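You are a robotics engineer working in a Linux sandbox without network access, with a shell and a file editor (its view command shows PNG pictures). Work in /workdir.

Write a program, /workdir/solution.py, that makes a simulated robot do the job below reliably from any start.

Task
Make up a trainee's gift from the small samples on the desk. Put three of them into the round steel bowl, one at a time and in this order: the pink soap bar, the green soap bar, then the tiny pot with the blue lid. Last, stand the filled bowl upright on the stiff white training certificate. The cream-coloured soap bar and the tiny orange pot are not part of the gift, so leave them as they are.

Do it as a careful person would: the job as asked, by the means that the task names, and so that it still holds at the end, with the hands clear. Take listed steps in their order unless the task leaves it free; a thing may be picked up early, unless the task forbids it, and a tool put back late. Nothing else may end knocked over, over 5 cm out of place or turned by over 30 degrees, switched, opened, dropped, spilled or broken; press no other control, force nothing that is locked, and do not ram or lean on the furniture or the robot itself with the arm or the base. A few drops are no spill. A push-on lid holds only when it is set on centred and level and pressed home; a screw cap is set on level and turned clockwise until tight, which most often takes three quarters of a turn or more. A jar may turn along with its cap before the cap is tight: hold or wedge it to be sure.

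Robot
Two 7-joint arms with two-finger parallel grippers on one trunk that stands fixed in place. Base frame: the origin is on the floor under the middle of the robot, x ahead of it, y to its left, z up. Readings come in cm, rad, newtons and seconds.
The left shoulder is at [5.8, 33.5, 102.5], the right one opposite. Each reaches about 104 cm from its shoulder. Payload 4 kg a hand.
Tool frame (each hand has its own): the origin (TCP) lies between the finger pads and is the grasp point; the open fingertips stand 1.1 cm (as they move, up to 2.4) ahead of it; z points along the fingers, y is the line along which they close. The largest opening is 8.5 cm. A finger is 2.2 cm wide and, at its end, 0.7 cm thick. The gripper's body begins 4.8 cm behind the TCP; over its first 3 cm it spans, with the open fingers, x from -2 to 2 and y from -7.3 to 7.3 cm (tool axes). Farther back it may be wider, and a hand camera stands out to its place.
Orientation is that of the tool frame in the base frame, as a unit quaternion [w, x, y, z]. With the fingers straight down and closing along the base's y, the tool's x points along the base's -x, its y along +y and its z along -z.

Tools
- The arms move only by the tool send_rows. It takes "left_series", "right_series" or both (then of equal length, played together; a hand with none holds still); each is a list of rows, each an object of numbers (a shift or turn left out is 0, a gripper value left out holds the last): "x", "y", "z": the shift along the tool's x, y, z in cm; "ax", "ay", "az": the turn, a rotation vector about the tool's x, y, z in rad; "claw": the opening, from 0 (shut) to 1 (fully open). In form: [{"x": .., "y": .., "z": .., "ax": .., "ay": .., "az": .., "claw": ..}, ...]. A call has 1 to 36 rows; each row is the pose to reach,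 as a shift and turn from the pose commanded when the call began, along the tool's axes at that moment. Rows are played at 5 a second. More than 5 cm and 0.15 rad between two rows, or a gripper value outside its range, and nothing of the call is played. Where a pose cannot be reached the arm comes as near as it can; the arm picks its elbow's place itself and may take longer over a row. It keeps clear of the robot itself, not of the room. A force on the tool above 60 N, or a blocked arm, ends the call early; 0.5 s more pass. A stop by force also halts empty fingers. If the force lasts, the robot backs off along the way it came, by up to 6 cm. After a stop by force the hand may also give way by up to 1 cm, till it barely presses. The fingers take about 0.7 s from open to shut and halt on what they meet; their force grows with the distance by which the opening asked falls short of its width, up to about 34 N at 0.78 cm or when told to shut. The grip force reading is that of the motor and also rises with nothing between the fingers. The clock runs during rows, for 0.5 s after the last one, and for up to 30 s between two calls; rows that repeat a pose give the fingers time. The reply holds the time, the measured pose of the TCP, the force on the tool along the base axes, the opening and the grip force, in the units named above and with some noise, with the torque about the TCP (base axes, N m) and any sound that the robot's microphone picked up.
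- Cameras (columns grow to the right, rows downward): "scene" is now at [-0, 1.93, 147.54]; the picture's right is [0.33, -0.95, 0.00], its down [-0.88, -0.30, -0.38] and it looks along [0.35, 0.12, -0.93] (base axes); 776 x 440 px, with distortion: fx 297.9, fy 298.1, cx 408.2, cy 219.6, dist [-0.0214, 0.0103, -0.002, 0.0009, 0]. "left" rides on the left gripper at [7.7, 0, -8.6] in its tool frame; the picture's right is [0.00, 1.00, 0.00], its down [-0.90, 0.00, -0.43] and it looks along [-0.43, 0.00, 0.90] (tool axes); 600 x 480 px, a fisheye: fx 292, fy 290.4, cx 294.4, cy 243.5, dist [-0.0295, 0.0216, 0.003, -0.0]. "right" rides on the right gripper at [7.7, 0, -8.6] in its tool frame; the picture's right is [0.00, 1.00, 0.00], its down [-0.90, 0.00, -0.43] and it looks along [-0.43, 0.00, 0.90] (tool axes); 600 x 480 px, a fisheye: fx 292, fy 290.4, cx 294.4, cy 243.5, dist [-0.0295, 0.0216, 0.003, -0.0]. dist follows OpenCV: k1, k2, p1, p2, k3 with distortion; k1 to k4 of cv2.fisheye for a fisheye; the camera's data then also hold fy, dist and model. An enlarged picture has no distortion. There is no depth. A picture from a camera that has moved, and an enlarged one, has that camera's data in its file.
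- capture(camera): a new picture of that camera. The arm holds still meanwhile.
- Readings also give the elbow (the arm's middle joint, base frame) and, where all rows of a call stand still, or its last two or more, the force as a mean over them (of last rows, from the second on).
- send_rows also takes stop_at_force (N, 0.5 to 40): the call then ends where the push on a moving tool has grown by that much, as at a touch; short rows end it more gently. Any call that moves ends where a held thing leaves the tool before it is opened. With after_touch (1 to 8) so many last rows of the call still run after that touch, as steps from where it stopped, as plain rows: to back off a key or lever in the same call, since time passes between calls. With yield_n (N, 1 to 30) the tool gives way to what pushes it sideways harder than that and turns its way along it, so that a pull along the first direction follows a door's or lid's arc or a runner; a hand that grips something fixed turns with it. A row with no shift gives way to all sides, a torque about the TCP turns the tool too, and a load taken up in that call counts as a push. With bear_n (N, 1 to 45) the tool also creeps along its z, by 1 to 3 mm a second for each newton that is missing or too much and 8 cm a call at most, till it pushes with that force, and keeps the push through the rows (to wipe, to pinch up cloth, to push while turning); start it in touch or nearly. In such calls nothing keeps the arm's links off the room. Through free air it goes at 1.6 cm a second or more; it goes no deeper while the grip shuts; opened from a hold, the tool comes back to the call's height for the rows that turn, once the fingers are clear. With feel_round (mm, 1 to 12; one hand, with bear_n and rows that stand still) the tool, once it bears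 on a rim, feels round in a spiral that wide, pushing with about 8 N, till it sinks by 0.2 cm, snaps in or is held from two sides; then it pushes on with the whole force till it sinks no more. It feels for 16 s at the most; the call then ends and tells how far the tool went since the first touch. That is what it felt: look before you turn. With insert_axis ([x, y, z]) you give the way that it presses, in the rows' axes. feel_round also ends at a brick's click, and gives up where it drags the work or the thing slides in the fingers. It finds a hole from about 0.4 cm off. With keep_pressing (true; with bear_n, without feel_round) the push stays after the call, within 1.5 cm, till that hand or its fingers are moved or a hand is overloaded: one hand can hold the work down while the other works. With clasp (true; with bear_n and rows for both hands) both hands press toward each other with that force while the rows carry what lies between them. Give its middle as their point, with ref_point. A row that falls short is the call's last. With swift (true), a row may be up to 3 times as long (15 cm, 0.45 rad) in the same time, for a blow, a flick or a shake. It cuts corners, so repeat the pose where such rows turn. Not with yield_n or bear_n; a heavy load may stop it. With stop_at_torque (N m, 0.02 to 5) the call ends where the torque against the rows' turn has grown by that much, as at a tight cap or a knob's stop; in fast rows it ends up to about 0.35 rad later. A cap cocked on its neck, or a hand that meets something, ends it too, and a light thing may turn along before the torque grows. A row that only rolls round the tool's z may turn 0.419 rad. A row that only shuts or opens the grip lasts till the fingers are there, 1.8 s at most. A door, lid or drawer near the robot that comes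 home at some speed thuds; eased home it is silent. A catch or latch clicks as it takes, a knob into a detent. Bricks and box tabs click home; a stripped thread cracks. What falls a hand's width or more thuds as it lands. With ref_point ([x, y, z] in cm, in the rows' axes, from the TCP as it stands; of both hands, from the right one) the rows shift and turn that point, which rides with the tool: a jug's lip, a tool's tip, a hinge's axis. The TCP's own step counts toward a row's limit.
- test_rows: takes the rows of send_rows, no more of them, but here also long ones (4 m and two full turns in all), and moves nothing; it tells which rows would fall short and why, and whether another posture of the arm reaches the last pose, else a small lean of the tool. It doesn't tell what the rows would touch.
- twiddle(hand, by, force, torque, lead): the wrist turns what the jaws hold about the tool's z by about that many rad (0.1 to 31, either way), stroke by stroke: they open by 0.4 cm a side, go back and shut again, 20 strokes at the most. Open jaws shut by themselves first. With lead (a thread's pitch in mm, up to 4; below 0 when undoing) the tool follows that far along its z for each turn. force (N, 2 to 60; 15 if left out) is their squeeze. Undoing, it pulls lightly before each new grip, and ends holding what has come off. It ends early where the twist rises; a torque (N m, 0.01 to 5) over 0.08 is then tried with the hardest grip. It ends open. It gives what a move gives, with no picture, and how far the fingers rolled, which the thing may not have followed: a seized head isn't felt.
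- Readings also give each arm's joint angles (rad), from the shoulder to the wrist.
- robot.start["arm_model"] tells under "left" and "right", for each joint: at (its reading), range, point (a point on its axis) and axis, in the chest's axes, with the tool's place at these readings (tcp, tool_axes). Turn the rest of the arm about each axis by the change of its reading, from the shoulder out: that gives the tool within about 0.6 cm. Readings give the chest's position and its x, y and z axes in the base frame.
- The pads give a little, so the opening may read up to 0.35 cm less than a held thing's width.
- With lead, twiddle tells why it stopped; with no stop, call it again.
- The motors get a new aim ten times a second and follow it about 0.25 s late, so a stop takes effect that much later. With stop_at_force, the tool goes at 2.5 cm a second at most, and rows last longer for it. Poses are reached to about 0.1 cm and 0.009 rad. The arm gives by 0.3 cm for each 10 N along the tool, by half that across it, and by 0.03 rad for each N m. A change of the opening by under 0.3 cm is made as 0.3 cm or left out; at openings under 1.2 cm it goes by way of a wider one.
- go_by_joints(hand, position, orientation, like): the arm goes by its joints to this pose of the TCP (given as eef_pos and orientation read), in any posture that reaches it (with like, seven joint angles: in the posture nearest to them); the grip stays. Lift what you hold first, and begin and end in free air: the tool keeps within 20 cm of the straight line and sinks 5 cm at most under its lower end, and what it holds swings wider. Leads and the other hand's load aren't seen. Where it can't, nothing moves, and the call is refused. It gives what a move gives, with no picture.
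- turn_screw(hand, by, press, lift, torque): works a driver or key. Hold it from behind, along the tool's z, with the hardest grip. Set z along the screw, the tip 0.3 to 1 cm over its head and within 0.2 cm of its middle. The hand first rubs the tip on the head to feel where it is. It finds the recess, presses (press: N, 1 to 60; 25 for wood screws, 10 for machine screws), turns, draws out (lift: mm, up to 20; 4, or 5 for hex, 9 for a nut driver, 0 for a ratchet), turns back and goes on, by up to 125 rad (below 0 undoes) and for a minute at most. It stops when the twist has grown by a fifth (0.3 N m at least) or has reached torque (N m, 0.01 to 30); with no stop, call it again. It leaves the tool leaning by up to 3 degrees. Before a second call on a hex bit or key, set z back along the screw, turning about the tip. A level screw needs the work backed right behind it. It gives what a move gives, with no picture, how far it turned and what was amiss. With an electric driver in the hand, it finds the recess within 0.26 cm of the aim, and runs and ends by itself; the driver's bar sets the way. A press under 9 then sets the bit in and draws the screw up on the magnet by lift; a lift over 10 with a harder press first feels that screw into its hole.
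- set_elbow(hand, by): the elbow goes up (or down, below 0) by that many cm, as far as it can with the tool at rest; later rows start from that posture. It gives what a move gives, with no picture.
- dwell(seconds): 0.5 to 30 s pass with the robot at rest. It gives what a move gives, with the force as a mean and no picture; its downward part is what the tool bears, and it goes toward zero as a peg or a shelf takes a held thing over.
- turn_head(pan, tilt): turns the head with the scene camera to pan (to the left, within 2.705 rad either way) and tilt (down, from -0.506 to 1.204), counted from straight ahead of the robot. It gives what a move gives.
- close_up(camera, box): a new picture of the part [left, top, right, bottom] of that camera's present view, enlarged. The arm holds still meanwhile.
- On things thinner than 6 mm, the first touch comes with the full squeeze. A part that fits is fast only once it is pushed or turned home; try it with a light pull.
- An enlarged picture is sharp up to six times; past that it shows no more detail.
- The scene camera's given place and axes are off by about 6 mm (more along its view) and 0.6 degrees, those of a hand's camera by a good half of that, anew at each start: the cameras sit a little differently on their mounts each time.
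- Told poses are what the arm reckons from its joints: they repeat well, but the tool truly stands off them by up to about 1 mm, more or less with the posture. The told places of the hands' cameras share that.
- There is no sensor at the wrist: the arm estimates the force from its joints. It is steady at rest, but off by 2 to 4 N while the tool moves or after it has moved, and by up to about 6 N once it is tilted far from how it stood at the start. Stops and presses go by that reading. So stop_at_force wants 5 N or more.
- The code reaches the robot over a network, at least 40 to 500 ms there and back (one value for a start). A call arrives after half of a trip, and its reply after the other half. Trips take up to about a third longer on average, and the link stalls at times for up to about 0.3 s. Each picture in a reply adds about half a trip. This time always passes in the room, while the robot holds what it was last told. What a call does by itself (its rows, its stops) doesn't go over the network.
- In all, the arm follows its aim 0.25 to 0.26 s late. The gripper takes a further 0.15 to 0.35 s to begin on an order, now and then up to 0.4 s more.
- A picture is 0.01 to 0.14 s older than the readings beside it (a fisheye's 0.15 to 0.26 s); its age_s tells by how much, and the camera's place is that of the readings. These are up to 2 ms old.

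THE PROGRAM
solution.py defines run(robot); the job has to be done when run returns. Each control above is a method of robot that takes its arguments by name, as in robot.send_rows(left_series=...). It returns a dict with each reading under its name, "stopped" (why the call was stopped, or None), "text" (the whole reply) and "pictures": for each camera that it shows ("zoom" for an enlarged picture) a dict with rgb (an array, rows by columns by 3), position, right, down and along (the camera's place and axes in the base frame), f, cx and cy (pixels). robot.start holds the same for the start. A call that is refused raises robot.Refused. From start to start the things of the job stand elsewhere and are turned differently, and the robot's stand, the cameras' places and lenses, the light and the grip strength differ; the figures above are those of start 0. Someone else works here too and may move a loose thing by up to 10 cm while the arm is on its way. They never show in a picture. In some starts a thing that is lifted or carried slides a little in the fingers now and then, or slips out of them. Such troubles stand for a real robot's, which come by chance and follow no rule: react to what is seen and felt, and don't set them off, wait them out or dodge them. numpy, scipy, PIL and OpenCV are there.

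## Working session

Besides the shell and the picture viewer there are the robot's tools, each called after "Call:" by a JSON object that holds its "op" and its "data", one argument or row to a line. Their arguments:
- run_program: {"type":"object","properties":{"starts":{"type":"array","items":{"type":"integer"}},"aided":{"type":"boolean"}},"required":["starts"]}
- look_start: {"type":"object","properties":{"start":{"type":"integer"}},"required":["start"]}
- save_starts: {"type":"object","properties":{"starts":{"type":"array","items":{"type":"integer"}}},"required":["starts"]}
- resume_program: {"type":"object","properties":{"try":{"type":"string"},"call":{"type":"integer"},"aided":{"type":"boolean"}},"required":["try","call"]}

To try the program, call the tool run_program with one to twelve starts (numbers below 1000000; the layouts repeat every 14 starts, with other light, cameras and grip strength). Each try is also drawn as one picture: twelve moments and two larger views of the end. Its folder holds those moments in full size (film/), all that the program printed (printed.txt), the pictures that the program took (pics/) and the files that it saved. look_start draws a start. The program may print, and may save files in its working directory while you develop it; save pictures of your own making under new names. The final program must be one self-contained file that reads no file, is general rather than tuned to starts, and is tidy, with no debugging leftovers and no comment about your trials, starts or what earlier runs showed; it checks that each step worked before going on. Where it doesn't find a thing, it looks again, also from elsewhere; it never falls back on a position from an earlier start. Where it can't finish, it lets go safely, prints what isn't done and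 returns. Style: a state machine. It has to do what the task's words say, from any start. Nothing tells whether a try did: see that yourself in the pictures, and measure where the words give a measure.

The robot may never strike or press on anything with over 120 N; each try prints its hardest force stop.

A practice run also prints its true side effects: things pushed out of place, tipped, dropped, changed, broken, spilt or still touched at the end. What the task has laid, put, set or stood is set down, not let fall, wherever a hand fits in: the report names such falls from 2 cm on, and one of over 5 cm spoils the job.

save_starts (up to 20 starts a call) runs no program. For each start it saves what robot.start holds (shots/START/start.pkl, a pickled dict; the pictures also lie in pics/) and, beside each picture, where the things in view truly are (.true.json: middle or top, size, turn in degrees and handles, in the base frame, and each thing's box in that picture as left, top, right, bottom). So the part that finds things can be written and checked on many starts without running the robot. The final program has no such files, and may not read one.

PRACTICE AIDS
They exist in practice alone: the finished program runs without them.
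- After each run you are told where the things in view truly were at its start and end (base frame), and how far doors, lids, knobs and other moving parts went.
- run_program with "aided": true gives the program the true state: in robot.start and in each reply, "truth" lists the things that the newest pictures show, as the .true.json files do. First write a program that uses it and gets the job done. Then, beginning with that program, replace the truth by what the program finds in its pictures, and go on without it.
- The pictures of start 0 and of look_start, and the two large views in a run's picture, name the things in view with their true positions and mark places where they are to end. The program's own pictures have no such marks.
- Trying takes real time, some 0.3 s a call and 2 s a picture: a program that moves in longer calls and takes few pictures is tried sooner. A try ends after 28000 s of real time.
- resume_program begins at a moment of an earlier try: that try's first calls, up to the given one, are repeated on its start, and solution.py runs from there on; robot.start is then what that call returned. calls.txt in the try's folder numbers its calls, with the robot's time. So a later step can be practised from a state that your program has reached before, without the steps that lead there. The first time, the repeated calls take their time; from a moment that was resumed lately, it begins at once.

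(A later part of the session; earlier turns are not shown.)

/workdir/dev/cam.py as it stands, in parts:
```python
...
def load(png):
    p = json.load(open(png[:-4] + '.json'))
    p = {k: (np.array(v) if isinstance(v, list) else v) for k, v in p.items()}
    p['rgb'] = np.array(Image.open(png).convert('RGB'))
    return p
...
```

Call:
{"op": "run_program", "data": {
  "starts": [8,9,10,11,12,13],
  "aided": true
}}

```text
start 8: the program ran to its end; ended at 146 s after 68 calls; force stops 0; side effects: none; picture: runs/010_start8/film.png
truly, at the start (base frame, cm): unstamped soap bar middle [62.0, 1.5, 76.2], turned -20.0 degrees; steel wash bowl middle [60.0, 30.0, 78.8], turned 90.0 degrees; unstamped soap bar middle [73.0, 9.0, 76.2], turned 90.0 degrees; sample pot middle [73.0, 19.0, 76.4], turned 90.0 degrees; certificate holder middle [35.2, 13.8, 75.3], turned -172.0 degrees; toner box lid middle [34.2, -24.8, 87.2], turned to 4.6 degrees (shut 0.0, open 130.0); green folder middle [41.2, 54.5, 75.5], its own corners [[48.9, 41.2, 75.3], [49.8, 67.2, 75.5], [33.5, 67.8, 75.5], [32.6, 41.8, 75.4]], 100% lying open; unstamped soap bar middle [62.0, 49.0, 76.2], turned 90.0 degrees; large white wrapping sheet middle [67.2, 30.5, 75.0], its own corners [[81.6, -8.1, 75.0], [88.7, 65.6, 75.0], [52.8, 69.1, 75.1], [45.7, -4.6, 75.0]], 100% lying open; toner box middle [33.8, -24.8, 80.6], turned 92.0 degrees
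truly, at the end (base frame, cm): unstamped soap bar middle [37.0, 17.9, 77.6], turned -19.0 degrees; steel wash bowl middle [35.8, 14.4, 79.3], turned 95.0 degrees; unstamped soap bar middle [36.1, 10.7, 77.6], turned 72.0 degrees; sample pot middle [41.9, 12.4, 77.8], turned 88.0 degrees; certificate holder middle [35.5, 13.7, 75.2], turned -172.0 degrees; toner box lid middle [34.2, -24.8, 87.2], turned to 4.6 degrees (shut 0.0, open 130.0); toner box middle [33.8, -24.8, 80.6], turned 92.0 degrees; new toner cartridge middle [33.8, -24.8, 79.4], turned 92.0 degrees; large white wrapping sheet middle [67.2, 30.5, 75.0], its own corners [[81.6, -8.0, 75.0], [88.7, 65.6, 75.0], [52.8, 69.0, 75.1], [45.7, -4.6, 75.0]], 100% lying open; green folder middle [41.2, 54.5, 75.5], its own corners [[48.9, 41.2, 75.3], [49.8, 67.2, 75.5], [33.5, 67.8, 75.5], [32.6, 41.8, 75.4]], 100% lying open
truly, parts that move: toner box lid turns from 0 (shut) to 130 (open) degrees: 4.6 at the start, 4.6 to 4.6 on the way, 4.6 at the end

start 9: the program ran to its end; ended at 178 s after 96 calls; force stops 0; side effects: none; picture: runs/010_start9/film.png
truly, at the start (base frame, cm): unstamped soap bar middle [62.2, -0.7, 76.2], turned -149.0 degrees; steel wash bowl middle [60.0, 25.0, 78.8], turned 90.0 degrees; unstamped soap bar middle [73.0, 4.0, 76.2], turned 90.0 degrees; sample pot middle [73.0, 14.0, 76.4], turned 90.0 degrees; certificate holder middle [34.3, 17.0, 75.2], turned -77.0 degrees; toner box lid middle [34.2, -29.8, 87.2], turned to 4.6 degrees (shut 0.0, open 130.0); toner box middle [33.8, -29.8, 80.6], turned 92.0 degrees; green folder middle [41.2, 49.5, 75.5], its own corners [[48.9, 36.2, 75.3], [49.8, 62.2, 75.5], [33.5, 62.8, 75.5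], [32.6, 36.8, 75.4]], 100% lying open; unstamped soap bar middle [62.0, 44.0, 76.2], turned 90.0 degrees; new toner cartridge middle [33.8, -29.8, 79.4], turned 92.0 degrees; large white wrapping sheet middle [67.2, 25.5, 75.0], its own corners [[81.6, -13.1, 75.0], [88.7, 60.6, 75.0], [52.8, 64.1, 75.1], [45.7, -9.6, 75.0]], 100% lying open; wrapping paper offcut middle [65.0, -21.2, 75.0], its own corners [[79.1, -31.1, 75.0], [80.7, -14.2, 75.0], [50.9, -11.3, 75.0], [49.3, -28.2, 75.0]], 100% lying open; red board folder middle [41.6, 54.5, 75.2], turned 87.0 degrees
truly, at the end (base frame, cm): unstamped soap bar middle [32.5, 19.8, 77.6], turned -146.0 degrees; steel wash bowl middle [34.8, 16.8, 79.3], turned 94.0 degrees; unstamped soap bar middle [35.6, 13.2, 77.6], turned 125.0 degrees; sample pot middle [39.8, 18.1, 77.8], turned 120.0 degrees; certificate holder middle [34.2, 16.9, 75.2], turned -77.0 degrees; toner box lid middle [34.2, -29.8, 87.2], turned to 4.6 degrees (shut 0.0, open 130.0); toner box middle [33.8, -29.8, 80.6], turned 92.0 degrees; new toner cartridge middle [33.8, -29.8, 79.4], turned 92.0 degrees; green folder middle [41.2, 49.5, 75.5], its own corners [[48.9, 36.2, 75.3], [49.8, 62.2, 75.5], [33.5, 62.8, 75.5], [32.6, 36.8, 75.4]], 100% lying open; large white wrapping sheet middle [67.2, 25.5, 75.0], its own corners [[81.6, -13.0, 75.0], [88.7, 60.6, 75.0], [52.8, 64.0, 75.1], [45.7, -9.6, 75.0]], 100% lying open; red board folder middle [41.6, 54.5, 75.2], turned 87.0 degrees
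truly, parts that move: toner box lid turns from 0 (shut) to 130 (open) degrees: 4.6 at the start, 4.6 to 4.6 on the way, 4.6 at the end

start 10: the program ran to its end; ended at 133 s after 69 calls; force stops 0; side effects: none; picture: runs/010_start10/film.png
truly, at the start (base frame, cm): unstamped soap bar middle [61.6, -5.6, 76.2], turned 19.0 degrees; steel wash bowl middle [55.0, 25.0, 78.8], turned 90.0 degrees; unstamped soap bar middle [68.0, 4.0, 76.2], turned 90.0 degrees; sample pot middle [68.0, 14.0, 76.4], turned 90.0 degrees; certificate holder middle [30.3, 17.2, 75.2], turned 77.0 degrees; toner box lid middle [29.2, -29.8, 87.2], turned to 4.6 degrees (shut 0.0, open 130.0); unstamped soap bar middle [57.0, 44.0, 76.2], turned 90.0 degrees; large white wrapping sheet middle [62.2, 25.5, 75.0], its own corners [[76.6, -13.1, 75.0], [83.7, 60.6, 75.0], [47.8, 64.1, 75.1], [40.7, -9.6, 75.0]], 100% lying open; wrapping paper offcut middle [60.0, -21.2, 75.0], its own corners [[74.1, -31.1, 75.0], [75.7, -14.2, 75.0], [45.9, -11.3, 75.0], [44.3, -28.2, 75.0]], 100% lying open; green folder middle [36.2, 49.5, 75.5], its own corners [[43.9, 36.2, 75.3], [44.8, 62.2, 75.5], [28.5, 62.8, 75.5], [27.6, 36.8, 75.4]], 100% lying open; toner box middle [28.8, -29.8, 80.6], turned 92.0 degrees; new toner cartridge middle [28.8, -29.8, 79.4], turned 92.0 degrees; red board folder middle [36.6, 54.5, 75.2], turned 87.0 degrees; sample pot middle [71.0, 26.0, 76.4], turned 90.0 degrees
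truly, at the end (base frame, cm): unstamped soap bar middle [28.7, 20.0, 77.6], turned 33.0 degrees; steel wash bowl middle [30.8, 17.0, 79.3], turned 94.0 degrees; unstamped soap bar middle [31.7, 13.4, 77.6], turned 124.0 degrees; sample pot middle [36.0, 18.3, 77.8], turned 119.0 degrees; certificate holder middle [30.3, 17.0, 75.2], turned 77.0 degrees; toner box lid middle [29.2, -29.8, 87.2], turned to 4.6 degrees (shut 0.0, open 130.0); toner box middle [28.8, -29.8, 80.6], turned 92.0 degrees; green folder middle [36.2, 49.5, 75.5], its own corners [[43.9, 36.2, 75.3], [44.8, 62.2, 75.5], [28.5, 62.8, 75.5], [27.6, 36.8, 75.4]], 100% lying open; large white wrapping sheet middle [62.2, 25.5, 75.0], its own corners [[76.6, -13.0, 75.0], [83.7, 60.6, 75.0], [47.8, 64.0, 75.1], [40.8, -9.6, 75.0]], 100% lying open; red board folder middle [36.6, 54.5, 75.2], turned 87.0 degrees; unstamped soap bar middle [57.0, 44.0, 76.2], turned 90.0 degrees
truly, parts that move: toner box lid turns from 0 (shut) to 130 (open) degrees: 4.6 at the start, 4.6 to 4.6 on the way, 4.6 at the end

start 11: the program ran to its end; ended at 169 s after 84 calls; force stops 0; side effects: none; picture: runs/010_start11/film.png
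truly, at the start (base frame, cm): unstamped soap bar middle [63.1, 7.1, 76.2], turned -81.0 degrees; steel wash bowl middle [60.0, 30.0, 78.8], turned 90.0 degrees; unstamped soap bar middle [73.0, 9.0, 76.2], turned 90.0 degrees; sample pot middle [73.0, 19.0, 76.4], turned 90.0 degrees; certificate holder middle [34.7, 11.9, 75.3], turned -129.0 degrees; toner box lid middle [34.2, -24.7, 87.2], turned to 4.6 degrees (shut 0.0, open 130.0); toner box middle [33.8, -24.8, 80.6], turned 92.0 degrees; new toner cartridge middle [33.8, -24.8, 79.4], turned 92.0 degrees
truly, at the end (base frame, cm): unstamped soap bar middle [37.3, 13.4, 77.6], turned -63.0 degrees; steel wash bowl middle [34.2, 11.8, 79.3], turned 92.0 degrees; unstamped soap bar middle [30.7, 10.6, 77.6], turned 58.0 degrees; sample pot middle [34.6, 5.8, 77.8], turned 37.0 degrees; certificate holder middle [34.7, 11.9, 75.2], turned -129.0 degrees; toner box lid middle [34.2, -24.7, 87.2], turned to 4.6 degrees (shut 0.0, open 130.0); toner box middle [33.8, -24.8, 80.6], turned 92.0 degrees; new toner cartridge middle [33.8, -24.8, 79.4], turned 92.0 degrees
truly, parts that move: toner box lid turns from 0 (shut) to 130 (open) degrees: 4.6 at the start, 4.6 to 4.6 on the way, 4.6 at the end

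start 12: the program ran to its end; ended at 151 s after 68 calls; force stops 0; side effects: none; picture: runs/010_start12/film.png
truly, at the start (base frame, cm): unstamped soap bar middle [54.6, -6.2, 76.2], turned -91.0 degrees; steel wash bowl middle [51.3, 16.0, 78.8], turned 92.0 degrees; unstamped soap bar middle [68.0, 4.0, 76.2], turned 90.0 degrees; sample pot middle [68.0, 14.0, 76.4], turned 90.0 degrees; certificate holder middle [30.2, 0.4, 75.2], turned 88.0 degrees; toner box lid middle [29.2, -29.8, 87.2], turned to 4.6 degrees (shut 0.0, open 130.0); large white wrapping sheet middle [62.2, 25.5, 75.0], its own corners [[76.6, -13.0, 75.0], [83.6, 60.6, 75.0], [47.8, 64.1, 75.1], [40.7, -9.6, 75.0]], 100% lying open; unstamped soap bar middle [57.0, 44.0, 76.2], turned 90.0 degrees; wrapping paper offcut middle [60.0, -21.2, 75.0], its own corners [[74.1, -31.1, 75.0], [75.8, -14.1, 75.0], [45.9, -11.3, 75.0], [44.3, -28.2, 75.0]], 100% lying open; sample pot middle [71.0, 26.0, 76.4], turned 90.0 degrees; toner box middle [28.8, -29.8, 80.6], turned 92.0 degrees; new toner cartridge middle [28.8, -29.8, 79.4], turned 92.0 degrees; green folder middle [36.2, 49.5, 75.5], its own corners [[43.9, 36.2, 75.3], [44.8, 62.2, 75.5], [28.4, 62.8, 75.5], [27.5, 36.8, 75.4]], 100% lying open; red board folder middle [36.6, 54.5, 75.2], turned 87.0 degrees
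truly, at the end (base frame, cm): unstamped soap bar middle [34.9, 1.5, 77.6], turned -73.0 degrees; steel wash bowl middle [31.1, 0.5, 79.3], turned 102.0 degrees; unstamped soap bar middle [27.3, 1.1, 77.6], turned -143.0 degrees; sample pot middle [31.4, -5.2, 77.8], turned 21.0 degrees; certificate holder middle [30.3, 0.3, 75.2], turned 88.0 degrees; toner box lid middle [29.2, -29.8, 87.2], turned to 4.6 degrees (shut 0.0, open 130.0); toner box middle [28.8, -29.8, 80.6], turned 92.0 degrees; new toner cartridge middle [28.8, -29.8, 79.4], turned 92.0 degrees
truly, parts that move: toner box lid turns from 0 (shut) to 130 (open) degrees: 4.6 at the start, 4.6 to 4.6 on the way, 4.6 at the end

start 13: the program ran to its end; ended at 162 s after 69 calls; force stops 0; side effects: none; picture: runs/010_start13/film.png
truly, at the start (base frame, cm): unstamped soap bar middle [62.0, -0.9, 76.2], turned 9.0 degrees; steel wash bowl middle [56.3, 23.4, 78.8], turned -173.0 degrees; unstamped soap bar middle [73.0, 4.0, 76.2], turned 90.0 degrees; sample pot middle [73.0, 14.0, 76.4], turned 90.0 degrees; certificate holder middle [31.4, 6.8, 75.2], turned -94.0 degrees; large white wrapping sheet middle [67.2, 25.5, 75.0], its own corners [[81.6, -13.1, 75.0], [88.7, 60.6, 75.0], [52.8, 64.1, 75.1], [45.7, -9.6, 75.0]], 100% lying open; unstamped soap bar middle [62.0, 44.0, 76.2], turned 90.0 degrees; toner box lid middle [34.2, -29.8, 87.2], turned to 4.6 degrees (shut 0.0, open 130.0); green folder middle [41.2, 49.5, 75.5], its own corners [[48.9, 36.2, 75.3], [49.8, 62.2, 75.5], [33.5, 62.8, 75.5], [32.6, 36.8, 75.4]], 100% lying open; red board folder middle [41.6, 54.5, 75.2], turned 87.0 degrees; sample pot middle [76.0, 26.0, 76.4], turned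 90.0 degrees; toner box middle [33.8, -29.8, 80.6], turned 92.0 degrees; new toner cartridge middle [33.8, -29.8, 79.4], turned 92.0 degrees
truly, at the end (base frame, cm): unstamped soap bar middle [30.3, 3.0, 77.6], turned 1.0 degrees; steel wash bowl middle [30.6, 6.8, 79.3], turned -179.0 degrees; unstamped soap bar middle [29.3, 10.2, 77.6], turned -88.0 degrees; sample pot middle [35.6, 8.9, 77.8], turned 127.0 degrees; certificate holder middle [31.4, 6.7, 75.2], turned -94.0 degrees; toner box lid middle [34.2, -29.8, 87.2], turned to 4.6 degrees (shut 0.0, open 130.0); toner box middle [33.8, -29.8, 80.6], turned 92.0 degrees; new toner cartridge middle [33.8, -29.8, 79.4], turned 92.0 degrees
truly, parts that move: toner box lid turns from 0 (shut) to 130 (open) degrees: 4.6 at the start, 4.6 to 4.6 on the way, 4.6 at the end
```

```bash
cd /workdir; cut -c1-170 runs/010_start9/log.txt | sed -n 20,200p; echo ------; cut -c1-170 runs/010_start11/log.txt | sed -n 20,200p | grep -v "opening"
```

```text
chest axes: [[1.0, 0.0, 0.0], [0.0, 1.0, 0.0], [0.0, 0.0, 1.0]]
head pan, tilt: [0.382, 0.958]
up t=12.8 [ 50.03  22.03 108.06] [0. 0. 0.] err 0.03 F [-1.4, 1.1, 0.1] w 8.51 None []
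survey t=14.2 [ 52.99  15.94 107.88] [ 0. -0. -0.] err 0.13 F [-0.8, 2.4, 1.1] w 8.51 None []
hover t=17.3 [62.05 -0.71 87.69] [0.54 0.   0.01] err 0.15 F [-0.7, 1.9, 0.7] w 8.51 None []
descend t=22.2 [62.24 -0.68 77.73] [ 0.54  0.   -0.  ] err 0.07 F [-1.1, 1.9, 0.5] w 8.51 None []
   opening 0 5.22 22.8
lift t=26.2 [62.26 -0.68 88.14] [ 0.54  0.   -0.  ] err 0.07 F [-0.9, 1.9, -2.4] w 5.22 None []
      > pink soap bar [62.2, -0.7, 86.6] -149.0 0 rel [-0.07 -0.01  1.54]
   plan [57.99 28.34 75.85] -149.0 room 0.81
carry t=30.6 [58.45 27.5  88.72] [ 0.54  0.38 -0.01] err 0.10 F [-0.3, 1.5, 0.8] w 5.22 None []
      > pink soap bar [58.0, 28.2, 86.7] -149.0 22 rel [-0.03 -0.03  2.18]
lower t=35.6 [58.49 27.46 80.02] [0.54 0.38 0.01] err 1.52 F [-1.4, 1.4, 1.0] w 5.22 stopped in row 22 (left hand): the force on the tool changed by as much as was asked;
      > pink soap bar [58.0, 28.1, 78.0] -149.0 22 rel [-0.08  0.    2.17]
   above plan [-0.01 -0.03  0.72]
   opening 6.2 6.25 0.1
      > pink soap bar [57.9, 28.2, 77.1] -149.0 0 rel [-0.1   0.22  3.06]
retreat t=39.6 [58.5  27.46 89.98] [0.54 0.38 0.01] err 0.04 F [-1.2, 1.5, -0.2] w 6.25 None []
up t=40.6 [58.49 27.45 89.95] [0.54 0.38 0.01] err 0.03 F [-1.2, 1.5, -0.1] w 6.25 None []
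   opening 8.5 8.51 0.0
over bowl t=44.5 [55.56 25.7  92.11] [-0.16  0.   -0.01] err 0.11 F [-0.6, 2.4, 0.2] w 8.51 None []
hover t=48.3 [72.98  4.55 87.33] [-1.57 -0.01 -0.45] err 0.22 F [-0.5, 0.6, -0.1] w 8.51 None []
descend t=53.1 [73.04  4.6  77.54] [-1.57 -0.   -0.45] err 0.06 F [-1.1, 0.3, 1.2] w 8.51 None []
   opening 0 5.22 22.3
lift t=56.9 [72.99  4.54 86.72] [-1.57  0.01 -0.45] err 1.33 F [-0.1, 1.1, -0.3] w 1.15 stopped in row 6 (left hand): the held thing left the tool; the commanded pose is 
      > green soap bar [73.3, 3.6, 76.2] 91.0 0 rel [-3.74 -0.24  9.88]
up t=58.0 [72.97  4.56 89.06] [-1.57  0.01 -0.45] err 0.07 F [-0.6, 0.9, -0.1] w 0.0 None []
   opening 8.5 8.51 0.1
over bowl t=63.6 [55.57 25.68 91.98] [-0.15 -0.    0.  ] err 0.03 F [0.0, 1.2, 0.7] w 8.51 None []
up t=64.9 [55.57 25.69 95.04] [-0.16  0.    0.  ] err 0.04 F [-0.7, 1.8, -0.3] w 8.51 None []
survey t=66.9 [ 52.96  16.06 108.  ] [-0. -0. -0.] err 0.07 F [-0.4, 1.0, 1.0] w 8.51 None []
hover t=71.0 [73.31  4.19 87.49] [-1.55 -0.   -0.45] err 0.07 F [-0.3, 0.7, -0.5] w 8.51 None []
descend t=75.8 [73.37  4.19 77.61] [-1.56 -0.   -0.45] err 0.10 F [0.7, -0.3, -0.9] w 8.51 None []
   opening 0 5.22 22.5
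lift t=80.0 [73.21  4.09 87.92] [-1.55  0.   -0.45] err 0.17 F [0.2, 0.4, 0.1] w 0.7 stopped in row 7 (left hand): the held thing left the tool; the commanded pose is now
up t=81.1 [73.13  4.1  89.  ] [-1.55  0.   -0.45] err 0.08 F [0.0, 1.2, -0.2] w 0.0 None []
   opening 8.5 8.51 0.1
over bowl t=86.8 [55.63 25.68 92.07] [-0.16  0.    0.  ] err 0.10 F [-0.3, 2.0, -0.6] w 8.51 None []
up t=87.9 [55.65 25.68 95.02] [-0.16  0.    0.  ] err 0.03 F [-0.5, 1.1, -0.2] w 8.51 None []
survey t=89.9 [ 53.04  15.97 107.97] [ 0.01 -0.    0.  ] err 0.06 F [-0.4, 0.2, 0.7] w 8.51 None []
hover t=93.7 [73.37  4.41 87.59] [-1.38  0.   -0.3 ] err 0.15 F [-0.3, 0.2, 0.5] w 8.51 None []
descend t=98.6 [73.35  4.24 77.6 ] [-1.38  0.   -0.3 ] err 0.04 F [0.0, 1.9, 2.1] w 8.51 None []
   opening 0 5.22 23.0
lift t=102.8 [73.31  4.28 87.99] [-1.38 -0.   -0.29] err 0.13 F [-0.1, 0.0, -0.8] w 5.22 None []
      > green soap bar [73.4, 3.9, 86.4] 101.0 0 rel [-0.09 -0.02  1.63]
   plan [60.42 21.4  75.85] 121.0 room 0.65
carry t=105.8 [60.69 22.01 88.36] [-1.03 -0.2  -0.3 ] err 0.08 F [0.7, -1.0, -1.5] w 5.22 None []
      > green soap bar [60.6, 21.5, 86.4] 121.0 12 rel [-0.21 -0.06  2.02]
lower t=110.8 [60.74 22.02 79.58] [-1.03 -0.2  -0.3 ] err 1.45 F [-0.9, 0.5, -1.3] w 5.22 stopped in row 22 (left hand): the force on the tool changed by as much as was a
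      > green soap bar [60.6, 21.5, 77.7] 121.0 11 rel [-0.22  0.01  1.94]
   above plan [0.07 0.03 0.64]
   opening 6.2 6.25 0.1
      > green soap bar [60.6, 21.4, 77.1] 121.0 0 rel [-0.33 -0.06  2.55]
retreat t=114.6 [60.73 22.01 89.64] [-1.03 -0.2  -0.3 ] err 0.05 F [0.1, 0.9, -1.7] w 6.25 None []
up t=115.5 [60.72 22.02 89.61] [-1.03 -0.2  -0.3 ] err 0.03 F [0.0, 0.8, -1.7] w 6.25 None []
   opening 8.5 8.51 0.0
over bowl t=119.9 [55.59 25.65 91.99] [-0.15 -0.    0.  ] err 0.06 F [-0.6, 0.4, 1.2] w 8.51 None []
hover t=122.4 [72.56 14.05 87.95] [-0.27  0.   -0.3 ] err 0.15 F [0.3, -0.6, 0.5] w 7.1 None []
descend t=127.3 [72.59 14.06 77.75] [-0.27 -0.   -0.3 ] err 0.09 F [0.5, -0.7, 0.9] w 7.1 None []
   opening 0 3.77 22.8
lift t=131.3 [72.55 14.16 88.35] [-0.26  0.   -0.3 ] err 0.06 F [0.2, 0.6, 0.0] w 3.77 None []
      > pot with the blue lid [72.9, 14.1, 87.0] 90.0 0 rel [-0.06 -0.03  1.39]
   plan [65.   25.98 75.85] 116.0 room 0.78
carry t=134.1 [64.55 25.94 88.06] [ 0.19 -0.   -0.3 ] err 0.12 F [0.4, -0.7, 0.8] w 3.77 None []
      > pot with the blue lid [65.0, 26.0, 86.7] 116.0 0 rel [0.03 0.02 1.43]
lower t=139.5 [64.62 25.84 78.67] [ 0.19 -0.   -0.31] err 0.81 F [0.3, -0.1, 2.3] w 3.77 stopped in row 23 (left hand): the force on the tool changed by as much as was as
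      > pot with the blue lid [65.0, 26.0, 77.3] 116.0 0 rel [-0.03 -0.09  1.43]
   above plan [ 0.04 -0.06  0.  ]
   opening 4.9 4.88 0.1
retreat t=143.2 [64.63 25.88 88.67] [ 0.19 -0.   -0.31] err 0.04 F [-0.1, 1.0, -0.5] w 4.88 None []
up t=144.2 [64.64 25.9  89.  ] [ 0.19 -0.   -0.31] err 0.02 F [-1.0, 0.7, -1.1] w 4.88 None []
   opening 8.5 8.51 0.1
over bowl t=147.8 [55.52 25.63 92.07] [-0.16 -0.    0.  ] err 0.10 F [-0.6, 0.6, 0.2] w 8.51 None []
card t=150.5 [32.38 16.84 97.82] [ 0.    0.01 -0.  ] err 0.25 F [1.1, 0.6, 0.0] w 8.51 None []
hover t=154.0 [64.37 32.6  91.54] [-0.52 -0.   -0.  ] err 0.08 F [-0.9, 0.3, 0.4] w 3.63 None []
descend t=159.0 [64.34 32.48 81.52] [-0.53  0.   -0.  ] err 0.06 F [-1.3, 0.9, 1.4] w 3.63 None []
   opening 0 0.48 21.1
      > pink soap bar [58.2, 27.9, 77.1] -146.0 0 rel 
      > green soap bar [61.2, 21.2, 77.1] 124.0 0 rel 
      > pot with the blue lid [65.4, 26.1, 77.3] 120.0 0 rel 
      > steel bowl [60.4, 24.8, 78.8] 93.0 0 rel 
lift t=162.2 [64.4  32.58 85.54] [-0.53  0.   -0.  ] err 0.08 F [-0.5, 0.8, -3.7] w 0.48 None []
      > pink soap bar [58.3, 28.1, 80.9] -146.0 2 rel 
      > green soap bar [61.4, 21.4, 80.7] 125.0 2 rel 
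      > pot with the blue lid [65.6, 26.3, 81.1] 120.0 2 rel 
      > steel bowl [60.5, 24.9, 82.4] 94.0 2 rel [0.48 8.6  3.14]
carry t=166.7 [38.62 24.51 85.4 ] [-0.53  0.   -0.  ] err 0.11 F [1.0, 1.6, -4.5] w 0.48 None []
      > pink soap bar [32.5, 20.0, 80.7] -146.0 3 rel 
      > green soap bar [35.6, 13.4, 80.5] 125.0 3 rel 
      > pot with the blue lid [39.8, 18.2, 81.0] 120.0 3 rel 
      > steel bowl [34.8, 16.8, 82.3] 94.0 3 rel [0.58 8.59 3.08]
lower t=170.4 [38.62 24.47 82.02] [-0.53 -0.02 -0.  ] err 0.62 F [-0.3, 1.7, -1.0] w 0.44 stopped in row 14 (left hand): the force on the tool changed by as much as was a
      > pink soap bar [32.5, 19.8, 77.6] -146.0 0 rel 
      > green soap bar [35.6, 13.2, 77.6] 125.0 0 rel 
      > pot with the blue lid [39.8, 18.1, 77.8] 120.0 0 rel 
      > steel bowl [34.8, 16.8, 79.3] 94.0 0 rel [0.57 8.51 2.85]
   above plan [-0.03 -0.06  0.02]
   opening 3.0 3.0 0.0
up t=174.1 [38.6  24.53 90.04] [-0.53  0.   -0.  ] err 0.10 F [-0.7, 1.1, -0.3] w 3.0 None []
   opening 8.5 8.51 0.1
over bowl t=177.9 [30.94 18.96 97.98] [-0.52  0.    0.  ] err 0.10 F [0.8, 1.3, -0.7] w 8.51 None []
END {'pink soap bar': ([32.5, 19.8, 77.6], 0), 'green soap bar': ([35.6, 13.2, 77.6], 0), 'cream soap bar': ([62.0, 44.0, 76.2], 0), 'steel bowl': ([34.8, 16.8, 79.3], 0)
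------
chest axes: [[1.0, 0.0, 0.0], [0.0, 1.0, 0.0], [0.0, 0.0, 1.0]]
head pan, tilt: [0.56, 0.974]
up t=12.2 [ 49.99  22.02 107.97] [ 0.  0. -0.] err 0.03 F [0.5, -0.4, 0.0] w 8.51 None []
survey t=13.7 [ 53.    15.99 108.03] [ 0.   -0.    0.01] err 0.03 F [-1.1, -1.2, 1.1] w 8.51 None []
hover t=17.6 [63.18  7.04 87.76] [-1.42  0.   -0.01] err 0.13 F [0.2, -0.8, 0.8] w 8.51 None []
descend t=22.8 [63.1   7.15 77.71] [-1.41  0.    0.01] err 0.06 F [1.4, -0.3, 0.6] w 8.51 None []
lift t=26.9 [63.12  7.16 88.19] [-1.41  0.    0.  ] err 0.06 F [-0.2, -0.8, -0.7] w 5.21 None []
      > pink soap bar [63.1, 7.1, 86.7] -81.0 0 rel [0.06 0.03 1.49]
   plan [63.5  31.73 75.85] -64.0 room 0.81
carry t=30.8 [62.65 31.26 88.72] [-1.11  0.38 -0.01] err 0.10 F [1.4, -0.1, -1.1] w 5.21 None []
      > pink soap bar [63.1, 31.5, 87.3] -64.0 22 rel [-0.03  0.05  1.51]
lower t=36.4 [62.7  31.32 79.45] [-1.11  0.38  0.  ] err 0.95 F [0.5, -0.4, 1.5] w 5.21 stopped in row 24 (left hand): the force on the tool changed by as much as was ask
      > pink soap bar [63.2, 31.6, 78.0] -64.0 22 rel [-0.02  0.01  1.56]
   above plan [0.09 0.03 0.15]
      > pink soap bar [63.4, 31.7, 77.1] -64.0 0 rel [-0.02  0.13  2.48]
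retreat t=40.3 [62.7  31.33 89.42] [-1.11  0.38  0.  ] err 0.03 F [0.2, -0.9, -0.6] w 6.19 None []
up t=41.4 [62.7  31.32 89.38] [-1.11  0.38  0.  ] err 0.04 F [0.2, -0.8, -0.4] w 6.19 None []
over bowl t=46.0 [55.58 30.34 92.02] [-0.06  0.   -0.  ] err 0.06 F [0.8, -0.9, 1.2] w 8.51 None []
hover t=50.0 [72.91  9.25 87.61] [-1.58 -0.   -0.3 ] err 0.16 F [0.8, -1.5, 2.0] w 8.51 None []
descend t=55.1 [72.96  9.39 77.59] [-1.56  0.   -0.3 ] err 0.05 F [1.9, -1.9, 0.7] w 8.51 None []
lift t=60.0 [72.99  9.39 88.1 ] [-1.57  0.   -0.3 ] err 0.03 F [-0.1, -1.4, -1.7] w 5.21 None []
      > green soap bar [73.0, 9.0, 86.7] 90.0 0 rel [-0.04 -0.01  1.45]
   plan [56.36 29.25 75.85] 56.0 room 0.52
carry t=63.5 [57.03 29.26 88.45] [-2.16 -0.2  -0.3 ] err 0.04 F [0.1, -1.8, 1.4] w 5.21 None []
      > green soap bar [56.6, 29.1, 87.1] 56.0 11 rel [-0.05 -0.    1.42]
lower t=68.7 [57.03 29.31 79.75] [-2.16 -0.2  -0.3 ] err 1.61 F [0.1, -1.0, 2.1] w 5.21 stopped in row 21 (left hand): the force on the tool changed by as much as was ask
      > green soap bar [56.5, 29.2, 77.7] 57.0 12 rel [-0.25 -0.03  2.11]
   above plan [0.03 0.03 0.81]
      > green soap bar [56.4, 29.3, 77.1] 56.0 0 rel [-0.46 -0.01  2.68]
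retreat t=72.6 [57.06 29.33 89.77] [-2.16 -0.2  -0.3 ] err 0.05 F [-0.8, -0.6, 1.5] w 6.19 None []
up t=73.7 [57.04 29.34 89.73] [-2.16 -0.2  -0.3 ] err 0.05 F [-0.7, -0.5, 1.4] w 6.19 None []
over bowl t=80.4 [55.68 30.27 92.01] [-0.06  0.    0.  ] err 0.07 F [0.7, -1.7, 0.0] w 8.51 None []
hover t=83.0 [72.47 19.02 87.69] [-0.26 -0.   -0.3 ] err 0.19 F [0.7, -0.9, -0.7] w 7.12 None []
descend t=87.9 [72.55 19.19 77.84] [-0.27  0.   -0.3 ] err 0.08 F [0.9, -1.8, -0.7] w 7.12 None []
lift t=91.8 [72.62 19.11 88.35] [-0.27  0.   -0.3 ] err 0.06 F [0.9, -0.8, 0.2] w 3.76 None []
      > pot with the blue lid [73.1, 18.9, 86.5] 90.0 0 rel [-0.06  0.08  1.92]
   plan [60.46 24.48 75.85] 31.0 room 0.60
carry t=95.5 [60.82 25.01 88.51] [-1.28 -0.2  -0.29] err 0.08 F [1.1, -1.1, 2.3] w 3.76 None []
      > pot with the blue lid [60.5, 24.4, 86.2] 32.0 12 rel [-0.21  0.    2.4 ]
lower t=100.7 [60.95 25.   79.99] [-1.28 -0.2  -0.3 ] err 1.80 F [0.4, 0.1, 1.9] w 3.76 stopped in row 22 (left hand): the force on the tool changed by as much as was ask
      > pot with the blue lid [60.6, 24.4, 77.7] 32.0 12 rel [-0.24  0.04  2.38]
   above plan [ 0.07 -0.06  0.99]
      > pot with the blue lid [60.6, 24.4, 77.3] 31.0 0 rel [-0.34 -0.04  2.75]
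retreat t=104.6 [60.87 25.06 89.98] [-1.29 -0.2  -0.3 ] err 0.09 F [1.0, -2.6, 1.2] w 4.96 None []
up t=105.6 [60.88 25.06 89.95] [-1.29 -0.2  -0.3 ] err 0.03 F [1.0, -2.6, 1.1] w 4.96 None []
over bowl t=110.7 [55.6  30.35 92.  ] [-0.06 -0.   -0.  ] err 0.03 F [0.4, -1.7, 1.2] w 8.51 None []
card t=114.2 [32.74 11.81 98.03] [-0. -0. -0.] err 0.10 F [-0.6, -1.7, 0.7] w 8.51 None []
hover t=118.0 [59.95 38.96 91.46] [0.   0.   0.01] err 0.22 F [-0.5, -1.3, 1.1] w 3.59 None []
descend t=123.1 [60.13 38.84 81.46] [ 0. -0.  0.] err 0.06 F [0.4, -0.8, 0.7] w 3.59 None []
lift t=126.5 [60.08 38.75 85.48] [ 0.    0.01 -0.  ] err 0.06 F [-1.6, 0.6, -4.8] w 0.55 None []
      > pink soap bar [63.5, 31.9, 80.8] -63.0 2 rel 
      > green soap bar [56.5, 29.4, 80.7] 57.0 2 rel 
      > pot with the blue lid [60.7, 24.4, 80.7] 31.0 2 rel 
      > steel bowl [60.1, 30.1, 82.4] 91.0 2 rel [-0.    8.67  3.03]
carry t=129.1 [50.08 31.52 85.44] [ 0.    0.   -0.01] err 18.86 F [1.3, -1.4, 0.7] w 0.0 stopped in row 9 (left hand): the held thing left the tool; the commanded pose is
      > green soap bar [56.4, 26.5, 77.1] -59.0 0 rel 
      > pink soap bar [49.8, 23.2, 77.1] 61.0 0 rel 
      > pot with the blue lid [54.0, 18.7, 77.3] 40.0 0 rel 
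      > steel bowl [53.3, 24.6, 78.8] 95.0 0 rel [3.15 6.95 6.65]
up t=133.2 [50.05 31.53 93.48] [ 0. -0. -0.] err 0.04 F [0.0, -0.3, 1.1] w 3.0 None []
over bowl t=136.6 [48.79 25.35 98.  ] [-0.19  0.   -0.01] err 0.12 F [0.3, -0.3, 1.5] w 8.51 None []
card t=139.1 [32.8  11.88 98.06] [0.   0.   0.01] err 0.12 F [0.2, -1.2, 0.8] w 8.51 None []
hover t=142.2 [51.05 33.06 91.53] [ 0.26  0.   -0.  ] err 0.06 F [0.8, -1.2, 1.5] w 3.65 None []
descend t=147.3 [51.03 32.92 81.45] [ 0.26 -0.01  0.  ] err 0.10 F [-0.1, -0.4, 1.0] w 3.65 None []
      > green soap bar [56.0, 26.1, 77.1] -63.0 0 rel 
      > pink soap bar [49.4, 23.2, 77.1] 58.0 0 rel 
      > pot with the blue lid [53.3, 18.5, 77.3] 37.0 0 rel 
      > steel bowl [52.9, 24.5, 78.8] 92.0 0 rel 
lift t=151.2 [51.04 33.   85.48] [0.26 0.   0.  ] err 0.02 F [1.0, -1.7, -3.6] w 0.29 None []
      > green soap bar [56.0, 26.2, 80.9] -63.0 2 rel 
      > pink soap bar [49.3, 23.4, 80.8] 58.0 2 rel 
      > pot with the blue lid [53.2, 18.7, 80.8] 37.0 2 rel 
      > steel bowl [52.8, 24.6, 82.5] 92.0 2 rel [-0.46  8.57  2.98]
carry t=155.5 [32.51 20.27 85.57] [0.26 0.   0.  ] err 0.10 F [-0.9, -0.6, -3.5] w 0.29 None []
      > pink soap bar [37.4, 13.5, 81.0] -63.0 2 rel 
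      > green soap bar [30.7, 10.7, 80.9] 58.0 2 rel 
      > pot with the blue lid [34.7, 6.0, 80.9] 37.0 2 rel 
      > steel bowl [34.3, 11.9, 82.6] 92.0 2 rel [-0.42  8.55  2.97]
lower t=159.5 [32.4  20.24 81.93] [ 0.26 -0.03  0.  ] err 0.54 F [0.3, -2.0, -2.3] w 0.29 stopped in row 15 (left hand): the force on the tool changed by as much as was a
      > pink soap bar [37.3, 13.4, 77.6] -63.0 0 rel 
      > green soap bar [30.7, 10.6, 77.6] 58.0 0 rel 
      > pot with the blue lid [34.6, 5.8, 77.8] 37.0 0 rel 
      > steel bowl [34.2, 11.8, 79.3] 92.0 0 rel [-0.44  8.54  2.87]
   above plan [-0.05 -0.06 -0.07]
up t=163.4 [32.42 20.22 89.97] [ 0.26 -0.02  0.  ] err 0.09 F [0.4, 0.1, 0.1] w 3.0 None []
over bowl t=168.1 [30.58 14.53 97.95] [-0.65 -0.   -0.  ] err 0.07 F [-0.8, -0.5, 0.4] w 8.51 None []
END {'steel bowl': ([34.2, 11.8, 79.3], 0), 'training certificate': ([34.7, 11.9, 75.2], 0), 'pink soap bar': ([37.3, 13.4, 77.6], 0), 'green soap bar': ([30.7, 10.6, 77.
```

```bash
cd /workdir; python3 - <<'E'
import pickle,glob,numpy as np
for f in sorted(glob.glob('runs/0[01]*/shots.pkl')):
    S=pickle.load(open(f,'rb'))
    first=S[0]['truth']
    out=[]
    for s in S:
        if s['tag'].startswith('hover') or s['tag']=='card':
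            n=s['tag'][6:] if s['tag']!='card' else 'training certificate'
            if n=='bowl': n='steel bowl'
            if n in first:
                d=np.linalg.norm(np.subtract(s['truth'][n]['centre'],first[n]['centre']))
                if d>0.3: out.append((s['tag'],round(d,1)))
    print(f,len(S),out)
E
grep -l "left the tool" runs/0[01]*/log.txt runs/00[89]*/printed.txt; du -sh runs shots; df -h /workdir | tail -1
```

```text
runs/005_start1/shots.pkl 3 []
runs/008_start1/shots.pkl 23 [('hover pink soap bar', np.float64(0.3))]
runs/009_start0/shots.pkl 19 []
runs/009_start2/shots.pkl 19 []
runs/009_start3/shots.pkl 19 []
runs/009_start4/shots.pkl 19 []
runs/009_start5/shots.pkl 19 []
runs/009_start6/shots.pkl 19 []
runs/009_start7/shots.pkl 19 []
runs/010_start10/shots.pkl 20 []
runs/010_start11/shots.pkl 26 [('hover bowl', np.float64(8.6))]
runs/010_start12/shots.pkl 20 []
runs/010_start13/shots.pkl 20 []
runs/010_start8/shots.pkl 20 []
runs/010_start9/shots.pkl 30 [('hover green soap bar', np.float64(0.5)), ('hover green soap bar', np.float64(0.4))]
runs/010_start11/log.txt
runs/010_start9/log.txt
runs/008_start1/printed.txt
501M	runs
157M	shots
/dev/vda        252G  2.1G   80G   3% /
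```

```bash
cd /workdir; python3 - <<'E'
import pickle,numpy as np,cv2
S=pickle.load(open('runs/010_start8/shots.pkl','rb'))
ims=[]
for s in S:
    if s['pic']['rgb'].shape[0]!=480: continue
    im=s['pic']['rgb'][...,::-1].copy(); cv2.putText(im,s['tag'],(5,20),0,0.7,(0,0,255),2); ims.append(cv2.resize(im,(450,360),interpolation=cv2.INTER_AREA))
while len(ims)%4: ims.append(ims[0]*0)
cv2.imwrite('m.png',np.vstack([np.hstack(ims[i:i+4]) for i in range(0,len(ims),4)]))
print(S[0]['pic'].keys()); print({k:v for k,v in S[0]['pic'].items() if k!='rgb'}); print(S[0]['truth'])
E
```

```text
dict_keys(['position', 'right', 'down', 'along', 'f', 'cx', 'cy', 'fy', 'dist', 'model', 'age_s', 'rgb'])
{'position': array([ 60.77,  16.13, 116.62]), 'right': array([ 0.    , -1.    ,  0.0087]), 'down': array([-0.9017,  0.0037,  0.4324]), 'along': array([-0.4324, -0.0079, -0.9016]), 'f': 292.0, 'cx': 294.4, 'cy': 243.5, 'fy': 290.4, 'dist': array([-0.0295,  0.0216,  0.003 , -0.    ]), 'model': 'fisheye', 'age_s': 0.202}
{'pink soap bar': {'name': 'unstamped soap bar', 'centre': [62.0, 1.5, 76.2], 'size': [7.6, 5.2, 2.4], 'yaw': -20.0, 'tilt': 0, 'foot_top_z': [75.0, 77.4]}, 'green soap bar': {'name': 'unstamped soap bar', 'centre': [73.0, 9.0, 76.2], 'size': [7.6, 5.2, 2.4], 'yaw': 90.0, 'tilt': 0, 'foot_top_z': [75.0, 77.4]}, 'cream soap bar': {'name': 'unstamped soap bar', 'centre': [62.0, 49.0, 76.2], 'size': [7.6, 5.2, 2.4], 'yaw': 90.0, 'tilt': 0, 'foot_top_z': [75.0, 77.4]}, 'steel bowl': {'name': 'steel wash bowl', 'centre': [60.0, 30.0, 78.8], 'size': [18.0, 17.6, 7.5], 'yaw': 90.0, 'tilt': 0, 'foot_top_z': [75.0, 82.5]}, 'training certificate': {'name': 'certificate holder', 'centre': [35.2, 13.8, 75.3], 'size': [25.0, 17.0, 0.5], 'yaw': -172.0, 'tilt': 0, 'foot_top_z': [75.0,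 75.5]}, 'pot with the blue lid': {'name': 'sample pot', 'centre': [73.0, 19.0, 76.4], 'size': [3.9, 3.9, 2.8], 'yaw': 90.0, 'tilt': 0, 'foot_top_z': [75.0, 77.8]}, 'orange pot': {'name': 'sample pot', 'centre': [76.0, 31.0, 76.4], 'size': [3.9, 3.9, 2.8], 'yaw': 90.0, 'tilt': 0, 'foot_top_z': [75.0, 77.8]}}
```

View /workdir/m.png

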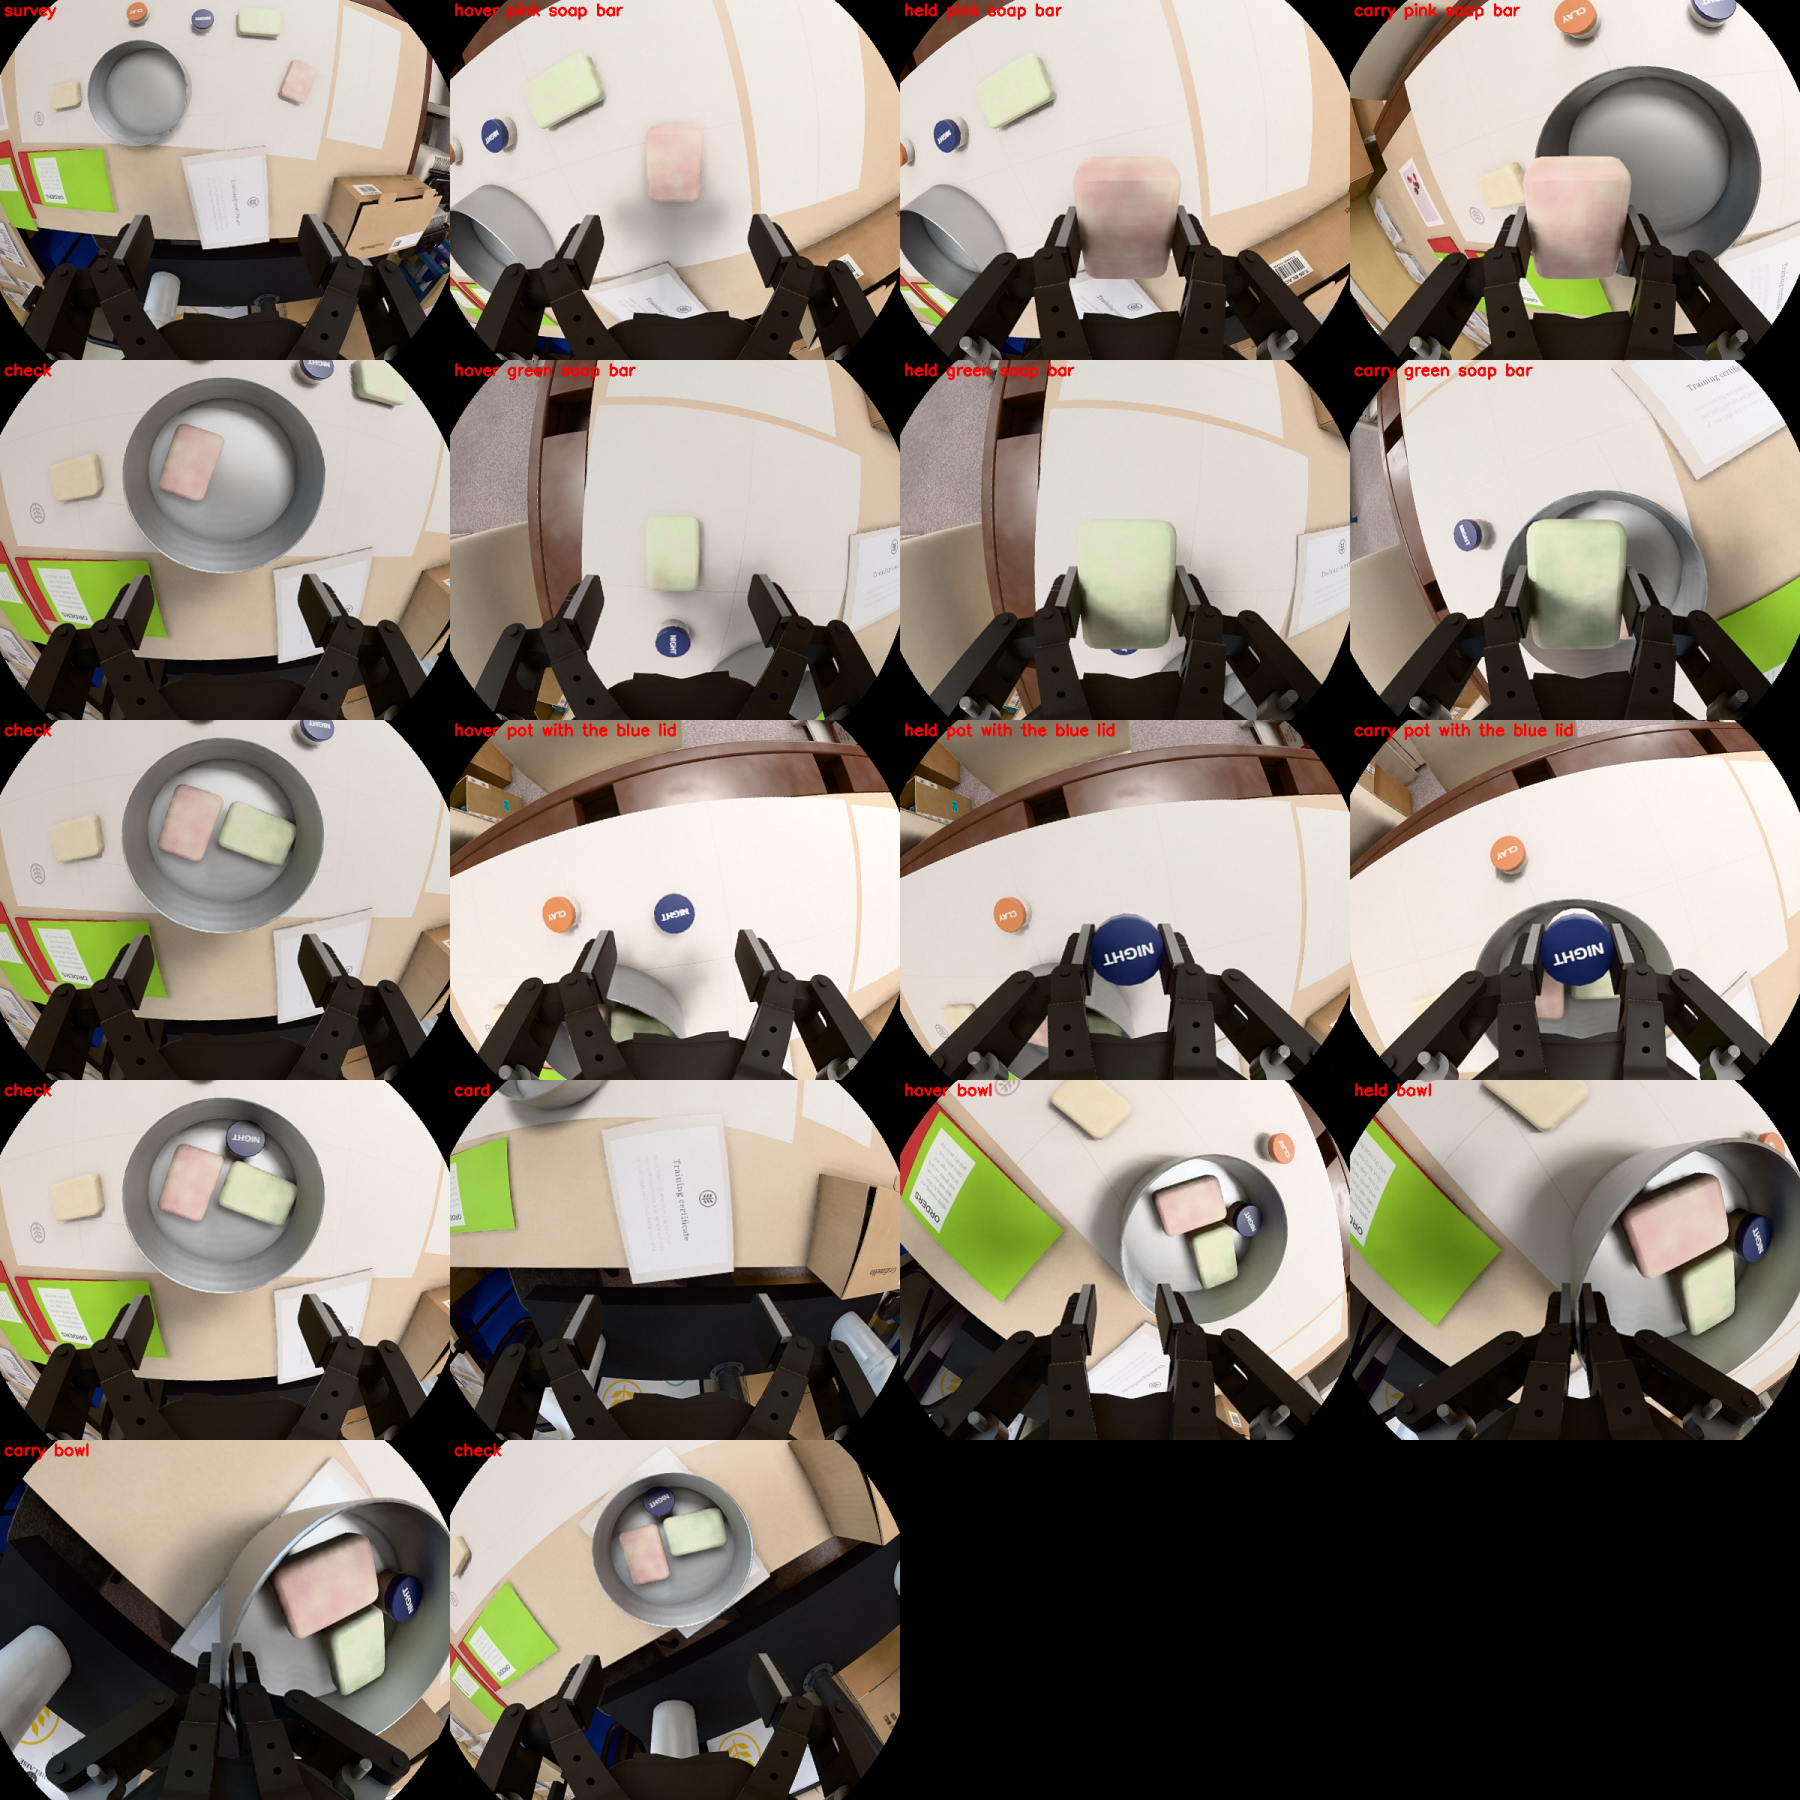

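```bash
cd /workdir; python3 - <<'E'
import pickle,glob,numpy as np,cv2
ims=[]
for f in sorted(glob.glob('runs/00[89]*/shots.pkl')+glob.glob('runs/010*/shots.pkl')):
    S=pickle.load(open(f,'rb'))
    s=S[0]
    im=s['pic']['rgb'][:400,...,::-1].copy(); cv2.putText(im,f[5:-10],(5,390),0,0.7,(0,0,255),2); ims.append(cv2.resize(im,(480,320),interpolation=cv2.INTER_AREA))
while len(ims)%4: ims.append(ims[0]*0)
cv2.imwrite('m.png',np.vstack([np.hstack(ims[i:i+4]) for i in range(0,len(ims),4)]))
E
```

```text
(no output)
```

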